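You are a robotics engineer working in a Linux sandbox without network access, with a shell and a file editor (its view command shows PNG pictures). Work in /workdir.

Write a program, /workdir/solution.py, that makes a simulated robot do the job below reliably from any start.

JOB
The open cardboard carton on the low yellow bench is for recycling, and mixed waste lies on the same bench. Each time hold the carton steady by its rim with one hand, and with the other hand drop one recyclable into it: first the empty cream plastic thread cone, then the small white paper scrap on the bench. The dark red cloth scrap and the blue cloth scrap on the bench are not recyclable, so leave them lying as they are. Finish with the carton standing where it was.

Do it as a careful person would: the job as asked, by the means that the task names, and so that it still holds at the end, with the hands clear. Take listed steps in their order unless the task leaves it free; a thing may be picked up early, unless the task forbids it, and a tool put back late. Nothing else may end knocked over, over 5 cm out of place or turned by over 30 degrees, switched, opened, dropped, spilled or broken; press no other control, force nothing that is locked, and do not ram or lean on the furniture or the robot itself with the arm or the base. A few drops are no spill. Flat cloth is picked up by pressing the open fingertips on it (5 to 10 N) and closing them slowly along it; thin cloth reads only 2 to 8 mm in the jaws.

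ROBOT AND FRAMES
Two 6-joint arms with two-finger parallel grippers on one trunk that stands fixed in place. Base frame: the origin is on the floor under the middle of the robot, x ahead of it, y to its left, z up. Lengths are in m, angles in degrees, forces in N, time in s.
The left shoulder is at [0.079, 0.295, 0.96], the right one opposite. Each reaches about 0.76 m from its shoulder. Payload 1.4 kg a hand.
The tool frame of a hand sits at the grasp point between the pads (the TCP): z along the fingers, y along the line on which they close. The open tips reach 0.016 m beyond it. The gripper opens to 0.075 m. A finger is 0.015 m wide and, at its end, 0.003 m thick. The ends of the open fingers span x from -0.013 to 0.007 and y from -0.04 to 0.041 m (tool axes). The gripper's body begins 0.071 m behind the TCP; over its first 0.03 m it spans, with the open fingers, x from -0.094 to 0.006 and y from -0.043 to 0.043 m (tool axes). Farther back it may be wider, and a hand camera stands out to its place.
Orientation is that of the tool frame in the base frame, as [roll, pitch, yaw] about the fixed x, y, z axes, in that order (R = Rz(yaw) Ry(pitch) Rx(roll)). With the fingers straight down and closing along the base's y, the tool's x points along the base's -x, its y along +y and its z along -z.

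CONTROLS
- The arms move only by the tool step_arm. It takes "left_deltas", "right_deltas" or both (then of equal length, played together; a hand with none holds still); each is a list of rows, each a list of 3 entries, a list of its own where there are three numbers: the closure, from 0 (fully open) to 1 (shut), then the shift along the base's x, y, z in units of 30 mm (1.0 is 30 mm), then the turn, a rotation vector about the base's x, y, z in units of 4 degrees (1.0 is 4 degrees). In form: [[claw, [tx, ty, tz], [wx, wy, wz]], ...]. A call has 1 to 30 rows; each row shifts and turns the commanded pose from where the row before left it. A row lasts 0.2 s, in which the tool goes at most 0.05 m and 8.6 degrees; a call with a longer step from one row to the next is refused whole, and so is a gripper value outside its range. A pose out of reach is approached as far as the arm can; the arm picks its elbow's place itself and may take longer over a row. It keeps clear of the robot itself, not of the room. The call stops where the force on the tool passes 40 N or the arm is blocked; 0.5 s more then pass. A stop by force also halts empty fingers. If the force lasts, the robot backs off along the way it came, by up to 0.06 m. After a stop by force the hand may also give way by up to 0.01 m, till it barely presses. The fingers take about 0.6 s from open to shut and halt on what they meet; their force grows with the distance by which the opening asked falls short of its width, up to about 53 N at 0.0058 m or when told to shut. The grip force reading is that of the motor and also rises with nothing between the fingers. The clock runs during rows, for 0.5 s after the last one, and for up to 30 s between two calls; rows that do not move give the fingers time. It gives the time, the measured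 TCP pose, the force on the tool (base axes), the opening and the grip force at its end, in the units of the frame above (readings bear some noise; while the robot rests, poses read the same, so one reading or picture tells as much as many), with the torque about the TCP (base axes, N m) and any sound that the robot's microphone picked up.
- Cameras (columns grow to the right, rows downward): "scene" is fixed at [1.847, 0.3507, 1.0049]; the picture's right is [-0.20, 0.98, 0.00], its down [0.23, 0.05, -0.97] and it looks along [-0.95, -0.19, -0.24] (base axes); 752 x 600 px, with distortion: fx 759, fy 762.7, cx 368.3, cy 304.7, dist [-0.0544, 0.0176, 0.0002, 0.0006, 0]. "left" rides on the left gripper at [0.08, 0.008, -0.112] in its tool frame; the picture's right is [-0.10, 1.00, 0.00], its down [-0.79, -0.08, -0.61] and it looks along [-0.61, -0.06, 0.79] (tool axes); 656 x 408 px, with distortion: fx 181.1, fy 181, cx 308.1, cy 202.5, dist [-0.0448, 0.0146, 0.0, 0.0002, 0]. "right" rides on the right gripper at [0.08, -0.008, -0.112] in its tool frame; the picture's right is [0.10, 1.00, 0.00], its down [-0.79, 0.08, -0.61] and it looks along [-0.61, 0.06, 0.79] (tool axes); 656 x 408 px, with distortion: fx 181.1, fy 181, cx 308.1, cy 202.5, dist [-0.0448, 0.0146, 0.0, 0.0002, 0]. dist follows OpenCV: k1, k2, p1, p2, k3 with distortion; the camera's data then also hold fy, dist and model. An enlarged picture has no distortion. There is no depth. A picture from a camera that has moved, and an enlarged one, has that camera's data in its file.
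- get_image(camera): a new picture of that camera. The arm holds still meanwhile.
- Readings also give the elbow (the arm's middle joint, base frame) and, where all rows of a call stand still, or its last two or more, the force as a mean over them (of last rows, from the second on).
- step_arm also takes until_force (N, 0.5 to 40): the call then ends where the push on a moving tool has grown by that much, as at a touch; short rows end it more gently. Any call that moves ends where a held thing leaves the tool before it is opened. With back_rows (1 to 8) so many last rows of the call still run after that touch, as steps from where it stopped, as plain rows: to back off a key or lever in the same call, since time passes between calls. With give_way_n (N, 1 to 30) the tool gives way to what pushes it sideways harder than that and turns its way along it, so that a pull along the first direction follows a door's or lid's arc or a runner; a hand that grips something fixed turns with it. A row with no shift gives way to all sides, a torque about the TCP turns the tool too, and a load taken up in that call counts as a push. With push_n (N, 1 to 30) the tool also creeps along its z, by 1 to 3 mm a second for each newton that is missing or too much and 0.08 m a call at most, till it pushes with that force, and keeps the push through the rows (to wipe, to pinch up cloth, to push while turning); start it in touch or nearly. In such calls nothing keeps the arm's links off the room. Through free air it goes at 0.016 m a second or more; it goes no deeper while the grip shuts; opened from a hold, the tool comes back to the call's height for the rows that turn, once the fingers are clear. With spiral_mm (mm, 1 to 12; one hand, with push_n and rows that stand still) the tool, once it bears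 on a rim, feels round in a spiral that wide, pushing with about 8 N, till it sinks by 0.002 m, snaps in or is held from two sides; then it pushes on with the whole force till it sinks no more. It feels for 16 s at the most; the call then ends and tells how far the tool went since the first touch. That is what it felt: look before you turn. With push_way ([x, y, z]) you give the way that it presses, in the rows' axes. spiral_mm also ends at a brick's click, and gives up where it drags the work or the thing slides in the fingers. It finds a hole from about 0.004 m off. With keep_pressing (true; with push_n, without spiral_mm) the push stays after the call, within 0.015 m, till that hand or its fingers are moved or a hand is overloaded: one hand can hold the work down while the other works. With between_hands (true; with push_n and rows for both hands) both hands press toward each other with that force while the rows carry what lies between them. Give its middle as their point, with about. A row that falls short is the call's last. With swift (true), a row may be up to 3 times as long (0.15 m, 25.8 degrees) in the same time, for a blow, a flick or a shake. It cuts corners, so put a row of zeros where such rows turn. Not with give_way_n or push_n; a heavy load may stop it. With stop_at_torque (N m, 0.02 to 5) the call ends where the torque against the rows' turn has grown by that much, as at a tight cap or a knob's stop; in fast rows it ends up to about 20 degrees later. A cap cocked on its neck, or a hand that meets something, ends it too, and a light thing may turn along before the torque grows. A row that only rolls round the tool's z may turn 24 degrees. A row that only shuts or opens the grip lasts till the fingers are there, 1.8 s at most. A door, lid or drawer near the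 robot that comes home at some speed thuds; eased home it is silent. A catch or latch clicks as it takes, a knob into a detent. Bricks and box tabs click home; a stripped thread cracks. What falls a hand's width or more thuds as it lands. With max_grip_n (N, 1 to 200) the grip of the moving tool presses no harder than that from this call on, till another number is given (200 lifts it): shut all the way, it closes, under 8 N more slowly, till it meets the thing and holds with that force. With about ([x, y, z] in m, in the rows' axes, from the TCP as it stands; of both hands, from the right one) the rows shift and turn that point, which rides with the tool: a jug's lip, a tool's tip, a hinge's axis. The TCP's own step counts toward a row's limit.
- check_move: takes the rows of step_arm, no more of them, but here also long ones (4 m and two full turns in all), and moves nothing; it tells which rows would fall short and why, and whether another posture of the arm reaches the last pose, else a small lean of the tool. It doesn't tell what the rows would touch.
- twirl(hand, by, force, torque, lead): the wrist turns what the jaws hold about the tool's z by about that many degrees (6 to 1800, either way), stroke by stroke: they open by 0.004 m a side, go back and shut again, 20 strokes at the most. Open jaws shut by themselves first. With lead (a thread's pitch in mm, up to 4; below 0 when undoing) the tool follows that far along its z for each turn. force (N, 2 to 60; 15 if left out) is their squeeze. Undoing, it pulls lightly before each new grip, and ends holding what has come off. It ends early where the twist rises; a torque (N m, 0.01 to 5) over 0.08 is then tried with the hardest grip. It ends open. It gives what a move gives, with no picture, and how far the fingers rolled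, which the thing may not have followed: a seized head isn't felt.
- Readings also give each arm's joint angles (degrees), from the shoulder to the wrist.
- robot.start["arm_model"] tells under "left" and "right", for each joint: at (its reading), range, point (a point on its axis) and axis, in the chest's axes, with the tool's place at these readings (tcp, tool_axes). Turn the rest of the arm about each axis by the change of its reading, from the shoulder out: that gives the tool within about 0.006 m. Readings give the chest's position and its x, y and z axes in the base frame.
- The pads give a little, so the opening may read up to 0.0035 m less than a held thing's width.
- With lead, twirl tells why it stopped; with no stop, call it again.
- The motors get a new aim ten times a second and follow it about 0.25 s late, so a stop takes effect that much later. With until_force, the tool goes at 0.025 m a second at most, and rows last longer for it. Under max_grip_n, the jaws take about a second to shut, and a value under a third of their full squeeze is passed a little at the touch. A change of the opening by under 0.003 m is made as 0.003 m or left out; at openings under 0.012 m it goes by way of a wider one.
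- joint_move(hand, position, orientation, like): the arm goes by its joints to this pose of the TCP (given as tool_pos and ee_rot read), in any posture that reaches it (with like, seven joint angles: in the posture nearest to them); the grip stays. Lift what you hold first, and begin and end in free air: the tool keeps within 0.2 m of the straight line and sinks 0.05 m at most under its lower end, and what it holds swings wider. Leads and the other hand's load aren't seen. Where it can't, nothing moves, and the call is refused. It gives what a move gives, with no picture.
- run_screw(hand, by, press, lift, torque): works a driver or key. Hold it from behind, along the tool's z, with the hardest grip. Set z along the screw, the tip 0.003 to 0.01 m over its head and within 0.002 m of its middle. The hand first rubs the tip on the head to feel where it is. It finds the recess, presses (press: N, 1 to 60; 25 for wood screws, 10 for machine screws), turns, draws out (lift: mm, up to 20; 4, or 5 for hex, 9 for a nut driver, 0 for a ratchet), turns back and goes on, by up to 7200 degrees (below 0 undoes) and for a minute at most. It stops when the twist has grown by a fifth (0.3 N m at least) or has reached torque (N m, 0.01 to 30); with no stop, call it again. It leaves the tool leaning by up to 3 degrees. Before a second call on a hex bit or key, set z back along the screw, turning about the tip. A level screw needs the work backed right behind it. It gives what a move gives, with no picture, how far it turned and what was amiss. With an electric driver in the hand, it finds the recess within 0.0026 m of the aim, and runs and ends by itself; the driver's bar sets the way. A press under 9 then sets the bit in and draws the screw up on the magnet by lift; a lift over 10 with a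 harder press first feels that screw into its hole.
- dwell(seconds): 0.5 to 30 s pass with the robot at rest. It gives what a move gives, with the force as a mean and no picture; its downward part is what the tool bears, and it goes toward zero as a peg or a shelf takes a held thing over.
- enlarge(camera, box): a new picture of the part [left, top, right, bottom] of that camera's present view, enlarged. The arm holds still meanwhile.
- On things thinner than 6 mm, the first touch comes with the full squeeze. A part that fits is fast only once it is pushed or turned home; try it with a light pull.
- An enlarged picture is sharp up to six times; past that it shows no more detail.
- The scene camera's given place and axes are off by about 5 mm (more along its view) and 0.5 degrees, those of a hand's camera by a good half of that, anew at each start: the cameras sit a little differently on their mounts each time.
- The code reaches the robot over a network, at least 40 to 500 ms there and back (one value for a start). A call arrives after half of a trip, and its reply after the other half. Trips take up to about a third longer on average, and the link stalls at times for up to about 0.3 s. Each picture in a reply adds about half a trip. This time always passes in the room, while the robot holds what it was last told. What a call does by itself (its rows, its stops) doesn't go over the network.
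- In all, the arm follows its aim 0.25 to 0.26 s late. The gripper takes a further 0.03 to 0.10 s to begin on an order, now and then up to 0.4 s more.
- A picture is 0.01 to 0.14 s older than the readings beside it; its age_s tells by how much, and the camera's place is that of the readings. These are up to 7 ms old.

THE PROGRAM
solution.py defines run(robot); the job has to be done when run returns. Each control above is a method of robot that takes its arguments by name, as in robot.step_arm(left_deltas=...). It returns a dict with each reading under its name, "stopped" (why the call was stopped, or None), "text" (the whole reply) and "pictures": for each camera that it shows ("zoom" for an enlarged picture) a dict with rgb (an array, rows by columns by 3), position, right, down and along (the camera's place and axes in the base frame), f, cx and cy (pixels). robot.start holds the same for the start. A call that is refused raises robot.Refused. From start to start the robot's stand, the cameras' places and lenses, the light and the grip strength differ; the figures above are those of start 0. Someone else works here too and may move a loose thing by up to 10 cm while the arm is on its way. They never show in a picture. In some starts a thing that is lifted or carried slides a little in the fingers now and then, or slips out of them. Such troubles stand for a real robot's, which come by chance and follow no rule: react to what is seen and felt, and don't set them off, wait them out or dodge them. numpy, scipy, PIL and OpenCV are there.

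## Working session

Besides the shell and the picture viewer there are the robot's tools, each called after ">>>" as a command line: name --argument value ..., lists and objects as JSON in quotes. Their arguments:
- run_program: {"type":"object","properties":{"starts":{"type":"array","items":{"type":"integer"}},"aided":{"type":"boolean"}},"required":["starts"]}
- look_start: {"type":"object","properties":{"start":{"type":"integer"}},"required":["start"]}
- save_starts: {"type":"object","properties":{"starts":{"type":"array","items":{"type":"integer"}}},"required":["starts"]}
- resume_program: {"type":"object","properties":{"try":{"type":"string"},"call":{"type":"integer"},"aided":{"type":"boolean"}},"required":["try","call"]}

Start 0 reads:
t: 0.0
left_tool_pos: [0.3365, 0.2101, 0.8938]
left_ee_rot: [179.9, 0.6, 180.0]
left_contact_force: [-0.3, 0.1, 0.4]
left_torque: [0.01, -0.04, -0.05]
left_grip_width: 0.075
left_grip_force: 0.2
left_joint angles: [15.8, 15.6, 0.0, 106.6, 57.2, 90.3, 15.8]
left_elbow: [0.1481, 0.2748, 1.2141]
right_tool_pos: [0.3807, -0.0904, 0.8393]
right_ee_rot: [-180.0, -0.7, -179.8]
right_contact_force: [-0.4, -0.7, -0.8]
right_torque: [0.02, 0.01, 0.01]
right_grip_width: 0.075
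right_grip_force: 0.0
right_joint angles: [29.8, 39.1, 0.0, 84.6, 57.0, 89.7, 29.6]
right_elbow: [0.2221, -0.2071, 1.165]
chest position: [0.0001, -0.0001, 0.96]
chest axes: [[1.0, 0.0, 0.0], [0.0, 1.0, 0.0], [0.0, 0.0, 1.0]]
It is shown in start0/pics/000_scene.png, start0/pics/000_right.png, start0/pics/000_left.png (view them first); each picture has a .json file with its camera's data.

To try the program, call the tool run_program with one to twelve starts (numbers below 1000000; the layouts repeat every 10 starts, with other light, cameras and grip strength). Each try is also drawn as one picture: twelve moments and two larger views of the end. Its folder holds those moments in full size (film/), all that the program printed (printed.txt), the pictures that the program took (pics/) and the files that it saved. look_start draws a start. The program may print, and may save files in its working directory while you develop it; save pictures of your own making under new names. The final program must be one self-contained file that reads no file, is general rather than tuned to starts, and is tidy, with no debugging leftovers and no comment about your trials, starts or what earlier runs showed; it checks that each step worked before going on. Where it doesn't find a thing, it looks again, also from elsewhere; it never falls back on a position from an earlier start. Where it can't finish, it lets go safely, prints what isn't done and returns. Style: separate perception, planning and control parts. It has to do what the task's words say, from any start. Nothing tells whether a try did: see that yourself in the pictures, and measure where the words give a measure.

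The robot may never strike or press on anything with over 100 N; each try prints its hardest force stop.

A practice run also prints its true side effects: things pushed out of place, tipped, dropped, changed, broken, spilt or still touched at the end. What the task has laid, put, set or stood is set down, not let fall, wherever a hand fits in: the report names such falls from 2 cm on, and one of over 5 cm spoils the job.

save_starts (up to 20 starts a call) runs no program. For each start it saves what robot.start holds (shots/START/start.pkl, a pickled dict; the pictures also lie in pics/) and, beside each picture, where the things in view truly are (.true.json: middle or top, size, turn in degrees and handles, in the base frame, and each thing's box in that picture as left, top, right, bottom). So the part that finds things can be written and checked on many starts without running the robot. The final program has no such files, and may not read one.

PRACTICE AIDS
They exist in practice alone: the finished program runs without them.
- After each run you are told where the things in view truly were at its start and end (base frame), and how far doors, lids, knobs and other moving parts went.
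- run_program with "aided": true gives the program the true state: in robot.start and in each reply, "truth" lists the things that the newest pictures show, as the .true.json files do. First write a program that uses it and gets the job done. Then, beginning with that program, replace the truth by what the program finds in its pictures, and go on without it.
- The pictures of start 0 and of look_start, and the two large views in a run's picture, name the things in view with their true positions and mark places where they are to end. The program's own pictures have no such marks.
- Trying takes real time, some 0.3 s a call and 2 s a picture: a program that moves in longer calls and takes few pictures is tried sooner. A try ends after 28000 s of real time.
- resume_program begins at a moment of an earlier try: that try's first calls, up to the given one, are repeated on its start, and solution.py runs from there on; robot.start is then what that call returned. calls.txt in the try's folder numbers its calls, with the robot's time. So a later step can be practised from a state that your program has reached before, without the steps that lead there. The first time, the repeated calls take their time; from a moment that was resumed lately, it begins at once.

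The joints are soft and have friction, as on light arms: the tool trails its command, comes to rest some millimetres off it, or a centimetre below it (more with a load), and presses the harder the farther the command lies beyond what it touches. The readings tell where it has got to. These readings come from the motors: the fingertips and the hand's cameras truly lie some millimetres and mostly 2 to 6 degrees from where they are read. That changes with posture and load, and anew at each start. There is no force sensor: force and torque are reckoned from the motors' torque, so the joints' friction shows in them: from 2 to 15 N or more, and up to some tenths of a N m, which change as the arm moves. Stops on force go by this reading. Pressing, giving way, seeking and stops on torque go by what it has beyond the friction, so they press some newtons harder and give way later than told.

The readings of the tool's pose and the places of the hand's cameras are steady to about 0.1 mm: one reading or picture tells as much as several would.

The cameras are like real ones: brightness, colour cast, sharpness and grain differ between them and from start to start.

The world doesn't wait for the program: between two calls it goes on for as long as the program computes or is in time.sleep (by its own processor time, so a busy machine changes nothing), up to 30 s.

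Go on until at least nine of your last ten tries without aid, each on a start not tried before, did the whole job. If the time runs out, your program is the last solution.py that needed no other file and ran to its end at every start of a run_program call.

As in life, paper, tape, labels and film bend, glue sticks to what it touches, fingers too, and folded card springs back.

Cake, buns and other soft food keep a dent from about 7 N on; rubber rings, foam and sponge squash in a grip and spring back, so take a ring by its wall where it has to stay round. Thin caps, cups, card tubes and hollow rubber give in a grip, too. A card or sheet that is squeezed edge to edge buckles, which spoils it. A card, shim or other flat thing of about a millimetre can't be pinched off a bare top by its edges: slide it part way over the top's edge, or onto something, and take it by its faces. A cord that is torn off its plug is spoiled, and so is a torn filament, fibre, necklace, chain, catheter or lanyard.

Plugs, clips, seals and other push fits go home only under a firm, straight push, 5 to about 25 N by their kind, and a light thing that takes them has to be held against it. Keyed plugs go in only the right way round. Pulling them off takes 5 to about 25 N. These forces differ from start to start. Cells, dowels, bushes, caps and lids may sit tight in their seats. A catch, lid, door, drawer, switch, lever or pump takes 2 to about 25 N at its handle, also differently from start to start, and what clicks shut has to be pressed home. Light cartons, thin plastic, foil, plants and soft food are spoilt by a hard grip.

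```bash
cd /workdir; ls -laR . | head -50; cat start0/pics/*.json; nproc; python3 -c "import cv2, numpy, scipy; print(cv2.__version__, numpy.__version__, scipy.__version__)"
```

```text
.:
total 16
drwxr-xr-x  4 agent agent 4096 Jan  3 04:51 .
drwxr-xr-x 22 root  root  4096 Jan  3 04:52 ..
drwxr-xr-x  2 agent agent 4096 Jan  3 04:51 pics
drwxr-xr-x  3 agent agent 4096 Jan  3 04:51 start0

./pics:
total 8
drwxr-xr-x 2 agent agent 4096 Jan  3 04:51 .
drwxr-xr-x 4 agent agent 4096 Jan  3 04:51 ..

./start0:
total 12
drwxr-xr-x 3 agent agent 4096 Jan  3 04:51 .
drwxr-xr-x 4 agent agent 4096 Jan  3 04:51 ..
drwxr-xr-x 2 agent agent 4096 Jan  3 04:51 pics

./start0/pics:
total 1368
drwxr-xr-x 2 agent agent   4096 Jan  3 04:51 .
drwxr-xr-x 3 agent agent   4096 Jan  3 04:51 ..
-rw-r--r-- 1 agent agent    272 Jan  1  1970 000_left.json
-rw-r--r-- 1 agent agent 395768 Jan  1  1970 000_left.png
-rw-r--r-- 1 agent agent    271 Jan  1  1970 000_right.json
-rw-r--r-- 1 agent agent 417803 Jan  1  1970 000_right.png
-rw-r--r-- 1 agent agent    274 Jan  1  1970 000_scene.json
-rw-r--r-- 1 agent agent 561143 Jan  1  1970 000_scene.png
{"position": [0.2548, 0.2164, 1.004], "right": [0.0987, 0.9952, 0.0027], "down": [0.7807, -0.079, 0.6199], "along": [0.6171, -0.0592, -0.7846], "f": 181.1, "cx": 308.1, "cy": 202.5, "fy": 181.0, "dist": [-0.0448, 0.0146, 0.0, 0.0002, 0], "model": "radial", "age_s": 0.018}{"position": [0.3017, -0.0988, 0.9517], "right": [-0.1008, 0.9949, 0.0007], "down": [0.7946, 0.08, 0.6018], "along": [0.5988, 0.0613, -0.7986], "f": 181.1, "cx": 308.1, "cy": 202.5, "fy": 181.0, "dist": [-0.0448, 0.0146, 0.0, 0.0002, 0], "model": "radial", "age_s": 0.02}{"position": [1.847, 0.3507, 1.0049], "right": [-0.1994, 0.9799, 0.0], "down": [0.232, 0.0472, -0.9716], "along": [-0.9521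, -0.1937, -0.2368], "f": 759.0, "cx": 368.3, "cy": 304.7, "fy": 762.7, "dist": [-0.0544, 0.0176, 0.0002, 0.0006, 0], "model": "radial", "age_s": 0.041}2
4.12.0 2.3.5 1.16.1
```

View /workdir/start0/pics/000_scene.png

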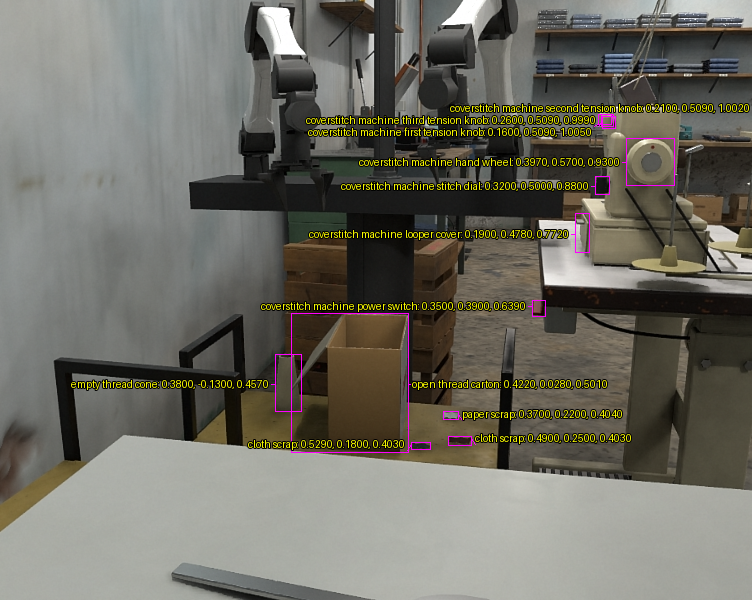

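View /workdir/start0/pics/000_right.png

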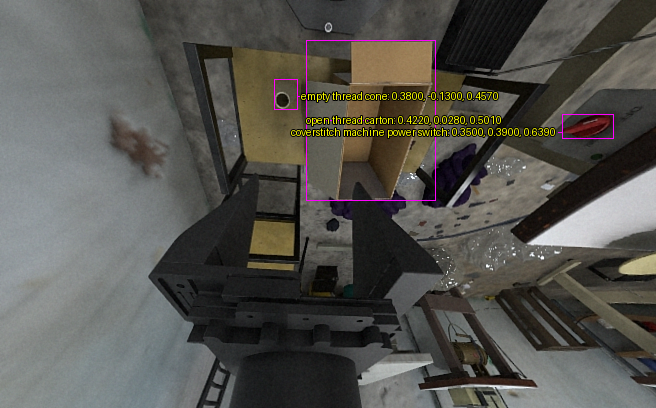

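View /workdir/start0/pics/000_left.png

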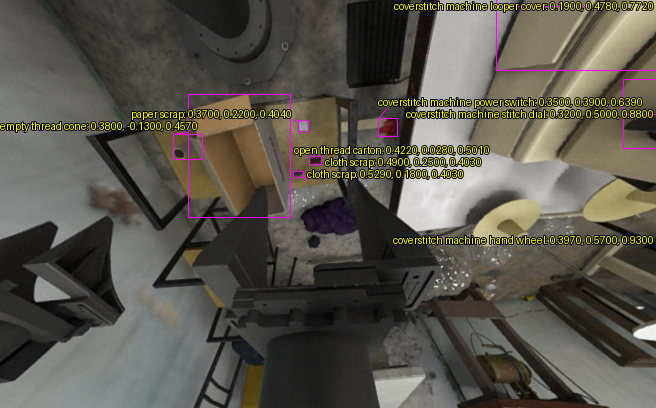

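>>> save_starts --starts '[0,1,2,3,4,5,6,7,8,9,10,11,12,13,14,15,16,17,18,19]'

```text
shots/0: start.pkl, pics/000_scene.true.json, pics/000_right.true.json, pics/000_left.true.json
shots/1: start.pkl, pics/000_scene.true.json, pics/000_right.true.json, pics/000_left.true.json
shots/2: start.pkl, pics/000_scene.true.json, pics/000_right.true.json, pics/000_left.true.json
shots/3: start.pkl, pics/000_scene.true.json, pics/000_right.true.json, pics/000_left.true.json
shots/4: start.pkl, pics/000_scene.true.json, pics/000_right.true.json, pics/000_left.true.json
shots/5: start.pkl, pics/000_scene.true.json, pics/000_right.true.json, pics/000_left.true.json
shots/6: start.pkl, pics/000_scene.true.json, pics/000_right.true.json, pics/000_left.true.json
shots/7: start.pkl, pics/000_scene.true.json, pics/000_right.true.json, pics/000_left.true.json
shots/8: start.pkl, pics/000_scene.true.json, pics/000_right.true.json, pics/000_left.true.json
shots/9: start.pkl, pics/000_scene.true.json, pics/000_right.true.json, pics/000_left.true.json
shots/10: start.pkl, pics/000_scene.true.json, pics/000_right.true.json, pics/000_left.true.json
shots/11: start.pkl, pics/000_scene.true.json, pics/000_right.true.json, pics/000_left.true.json
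shots/12: start.pkl, pics/000_scene.true.json, pics/000_right.true.json, pics/000_left.true.json
shots/13: start.pkl, pics/000_scene.true.json, pics/000_right.true.json, pics/000_left.true.json
shots/14: start.pkl, pics/000_scene.true.json, pics/000_right.true.json, pics/000_left.true.json
shots/15: start.pkl, pics/000_scene.true.json, pics/000_right.true.json, pics/000_left.true.json
shots/16: start.pkl, pics/000_scene.true.json, pics/000_right.true.json, pics/000_left.true.json
shots/17: start.pkl, pics/000_scene.true.json, pics/000_right.true.json, pics/000_left.true.json
shots/18: start.pkl, pics/000_scene.true.json, pics/000_right.true.json, pics/000_left.true.json
shots/19: start.pkl, pics/000_scene.true.json, pics/000_right.true.json, pics/000_left.true.json
```

```bash
cd /workdir; ls -R shots/0; cat shots/0/pics/000_scene.true.json; python3 -c "
import pickle
d=pickle.load(open('shots/0/start.pkl','rb'))
for k,v in d.items():
    if k=='pictures':
        for c,p in v.items():
            print(c,{a:(b if a!='rgb' else b.shape) for a,b in p.items()})
    else: print(k,':',v)
"
```

```text
shots/0:
pics
start.pkl

shots/0/pics:
000_left.json
000_left.png
000_left.true.json
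000_right.json
000_right.png
000_right.true.json
000_scene.json
000_scene.png
000_scene.true.json
{"time_s": 0.0, "things": [{"name": "open thread carton", "centre": [0.422, 0.028, 0.501], "size": [0.204, 0.298, 0.201], "yaw": -84.0, "tilt": 0, "foot_top_z": [0.4, 0.601], "box": [291, 313, 408, 452]}, {"name": "empty thread cone", "centre": [0.38, -0.13, 0.457], "size": [0.058, 0.055, 0.115], "yaw": -90.0, "tilt": 0, "foot_top_z": [0.4, 0.515], "box": [275, 354, 301, 411]}, {"name": "paper scrap", "centre": [0.37, 0.22, 0.404], "size": [0.031, 0.033, 0.008], "yaw": -90.0, "tilt": 0, "foot_top_z": [0.4, 0.408], "box": [443, 411, 458, 419]}, {"name": "cloth scrap", "centre": [0.49, 0.25, 0.403], "size": [0.043, 0.032, 0.006], "yaw": -90.0, "tilt": 0, "foot_top_z": [0.4, 0.406], "box": [448, 436, 471, 445]}, {"name": "cloth scrap", "centre": [0.529, 0.18, 0.403], "size": [0.037, 0.024, 0.006], "yaw": -90.0, "tilt": 0, "foot_top_z": [0.4, 0.406], "box": [411, 442, 430, 449]}, {"name": "coverstitch machine stitch dial", "centre": [0.32, 0.5, 0.88], "handles": [[0.32, 0.492, 0.88]], "moves": "turns", "axis": [0.0, 1.0, 0.0], "pivot": [0.32, 0.51, 0.88], "now": 70.0, "shut_open": [0.0, 140.0], "box": [595, 176, 609, 194]}, {"name": "coverstitch machine power switch", "centre": [0.35, 0.39, 0.639], "handles": [[0.35, 0.382, 0.639]], "moves": "turns", "axis": [0.0, 1.0, 0.0], "pivot": [0.35, 0.4, 0.639], "now": 0.0, "shut_open": [0.0, 90.0], "box": [532, 300, 545, 316]}, {"name": "coverstitch machine third tension knob", "centre": [0.26, 0.509, 0.999], "handles": [[0.26, 0.502, 0.999]], "moves": "turns", "axis": [0.0, 1.0, 0.0], "pivot": [0.26, 0.52, 0.999], "now": 90.0, "shut_open": [0.0, 180.0], "box": [602, 116, 615, 128]}, {"name": "coverstitch machine looper cover", "centre":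 [0.19, 0.478, 0.772], "handles": [[0.19, 0.464, 0.791]], "moves": "turns", "axis": [1.0, 0.0, 0.0], "pivot": [0.17, 0.478, 0.739], "now": 0.0, "shut_open": [0.0, 85.0], "box": [575, 213, 589, 252]}, {"name": "coverstitch machine second tension knob", "centre": [0.21, 0.509, 1.002], "handles": [[0.21, 0.502, 1.002]], "moves": "turns", "axis": [0.0, 1.0, 0.0], "pivot": [0.21, 0.52, 1.002], "now": 90.0, "shut_open": [0.0, 180.0], "box": [601, 114, 613, 126]}, {"name": "coverstitch machine hand wheel", "centre": [0.397, 0.57, 0.93], "handles": [[0.402, 0.57, 0.93]], "moves": "turns", "axis": [1.0, 0.0, 0.0], "pivot": [0.372, 0.57, 0.93], "now": -0.0, "shut_open": [0.0, 360.0], "box": [626, 138, 674, 185]}, {"name": "coverstitch machine first tension knob", "centre": [0.16, 0.509, 1.005], "handles": [[0.16, 0.502, 1.005]], "moves": "turns", "axis": [0.0, 1.0, 0.0], "pivot": [0.16, 0.52, 1.005], "now": 90.0, "shut_open": [0.0, 180.0], "box": [598, 114, 611, 124]}]}stopped : None
text : t: 0.0
left_tool_pos: [0.3365, 0.2101, 0.8938]
left_ee_rot: [179.9, 0.6, 180.0]
left_contact_force: [-0.3, 0.1, 0.4]
left_torque: [0.01, -0.04, -0.05]
left_grip_width: 0.075
left_grip_force: 0.2
left_joint angles: [15.8, 15.6, 0.0, 106.6, 57.2, 90.3, 15.8]
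left_elbow: [0.1481, 0.2748, 1.2141]
right_tool_pos: [0.3807, -0.0904, 0.8393]
right_ee_rot: [-180.0, -0.7, -179.8]
right_contact_force: [-0.4, -0.7, -0.8]
right_torque: [0.02, 0.01, 0.01]
right_grip_width: 0.075
right_grip_force: 0.0
right_joint angles: [29.8, 39.1, 0.0, 84.6, 57.0, 89.7, 29.6]
right_elbow: [0.2221, -0.2071, 1.165]
chest position: [0.0001, -0.0001, 0.96]
chest axes: [[1.0, 0.0, 0.0], [0.0, 1.0, 0.0], [0.0, 0.0, 1.0]]
t : 0.0
left_tool_pos : [0.3365, 0.2101, 0.8938]
left_ee_rot : [179.9, 0.6, 180.0]
left_contact_force : [-0.3, 0.1, 0.4]
left_torque : [0.01, -0.04, -0.05]
left_grip_width : 0.075
left_grip_force : 0.2
left_joint angles : [15.8, 15.6, 0.0, 106.6, 57.2, 90.3, 15.8]
left_elbow : [0.1481, 0.2748, 1.2141]
right_tool_pos : [0.3807, -0.0904, 0.8393]
right_ee_rot : [-180.0, -0.7, -179.8]
right_contact_force : [-0.4, -0.7, -0.8]
right_torque : [0.02, 0.01, 0.01]
right_grip_width : 0.075
right_grip_force : 0.0
right_joint angles : [29.8, 39.1, 0.0, 84.6, 57.0, 89.7, 29.6]
right_elbow : [0.2221, -0.2071, 1.165]
chest position : [0.0001, -0.0001, 0.96]
chest axes : [[1.0, 0.0, 0.0], [0.0, 1.0, 0.0], [0.0, 0.0, 1.0]]
scene {'position': array([1.847 , 0.3507, 1.0049]), 'right': array([-0.1994,  0.9799,  0.    ]), 'down': array([ 0.232 ,  0.0472, -0.9716]), 'along': array([-0.9521, -0.1937, -0.2368]), 'f': 759.0, 'cx': 368.3, 'cy': 304.7, 'fy': 762.7, 'dist': array([-0.0544,  0.0176,  0.0002,  0.0006,  0.    ]), 'model': 'radial', 'age_s': 0.041, 'rgb': (600, 752, 3)}
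right {'position': array([ 0.3017, -0.0988,  0.9517]), 'right': array([-1.008e-01,  9.949e-01,  7.000e-04]), 'down': array([0.7946, 0.08  , 0.6018]), 'along': array([ 0.5988,  0.0613, -0.7986]), 'f': 181.1, 'cx': 308.1, 'cy': 202.5, 'fy': 181.0, 'dist': array([-0.0448,  0.0146,  0.    ,  0.0002,  0.    ]), 'model': 'radial', 'age_s': 0.02, 'rgb': (408, 656, 3)}
left {'position': array([0.2548, 0.2164, 1.004 ]), 'right': array([0.0987, 0.9952, 0.0027]), 'down': array([ 0.7807, -0.079 ,  0.6199]), 'along': array([ 0.6171, -0.0592, -0.7846]), 'f': 181.1, 'cx': 308.1, 'cy': 202.5, 'fy': 181.0, 'dist': array([-0.0448,  0.0146,  0.    ,  0.0002,  0.    ]), 'model': 'radial', 'age_s': 0.018, 'rgb': (408, 656, 3)}
arm_model : {'left': {'at': [15.81, 15.64, 0.0, 106.57, 57.24, 90.26, 15.77], 'range': [[-148.0, 173.0], [-88.0, 118.0], [0.0, 0.0], [2.0, 175.0], [-88.0, 88.0], [2.0, 178.0], [-118.0, 118.0]], 'point': [[0.06, 0.3, -0.0409], [0.0792, 0.2945, 0.0], [0.0792, 0.2945, 0.0], [0.1477, 0.2751, 0.2542], [0.3779, 0.2099, 0.1744], [0.4166, 0.199, 0.1008], [0.379, 0.2098, 0.0651]], 'axis': [[0.0, 0.0, -1.0], [0.2725, 0.9622, 0.0], [0.0, 0.0, 0.0], [0.2725, 0.9622, 0.0], [0.2725, 0.9622, 0.0], [0.9621, -0.2725, 0.0097], [-0.0105, -0.0016, 0.9999]], 'slides': [False, False, False, False, False, False, False], 'tcp': [0.3364, 0.2101, -0.0663], 'tool_axes': [[-0.9999, 0.0008, -0.0105], [0.0008, 1.0, 0.0017], [0.0105, 0.0016, -0.9999]]}, 'right': {'at': [29.78, 39.05, 0.0, 84.63, 56.97, 89.67, 29.56], 'range': [[-148.0, 173.0], [-88.0, 118.0], [0.0, 0.0], [2.0, 175.0], [-88.0, 88.0], [2.0, 178.0], [-118.0, 118.0]], 'point': [[0.06, -0.3, -0.0409], [0.0773, -0.29, 0.0], [0.0773, -0.29, 0.0], [0.2217, -0.2074, 0.205], [0.4275, -0.0897, 0.1191], [0.4611, -0.0705, 0.0446], [0.4264, -0.0901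, 0.0098]], 'axis': [[0.0, 0.0, 1.0], [-0.4966, 0.868, 0.0], [0.0, 0.0, 0.0], [-0.4966, 0.868, 0.0], [-0.4966, 0.868, 0.0], [-0.8679, -0.4966, 0.0113], [-0.0127, -0.0006, -0.9999]], 'slides': [False, False, False, False, False, False, False], 'tcp': [0.3807, -0.0904, -0.1206], 'tool_axes': [[-0.9999, -0.0038, 0.0127], [-0.0038, 1.0, -0.0006], [-0.0127, -0.0006, -0.9999]]}}
```

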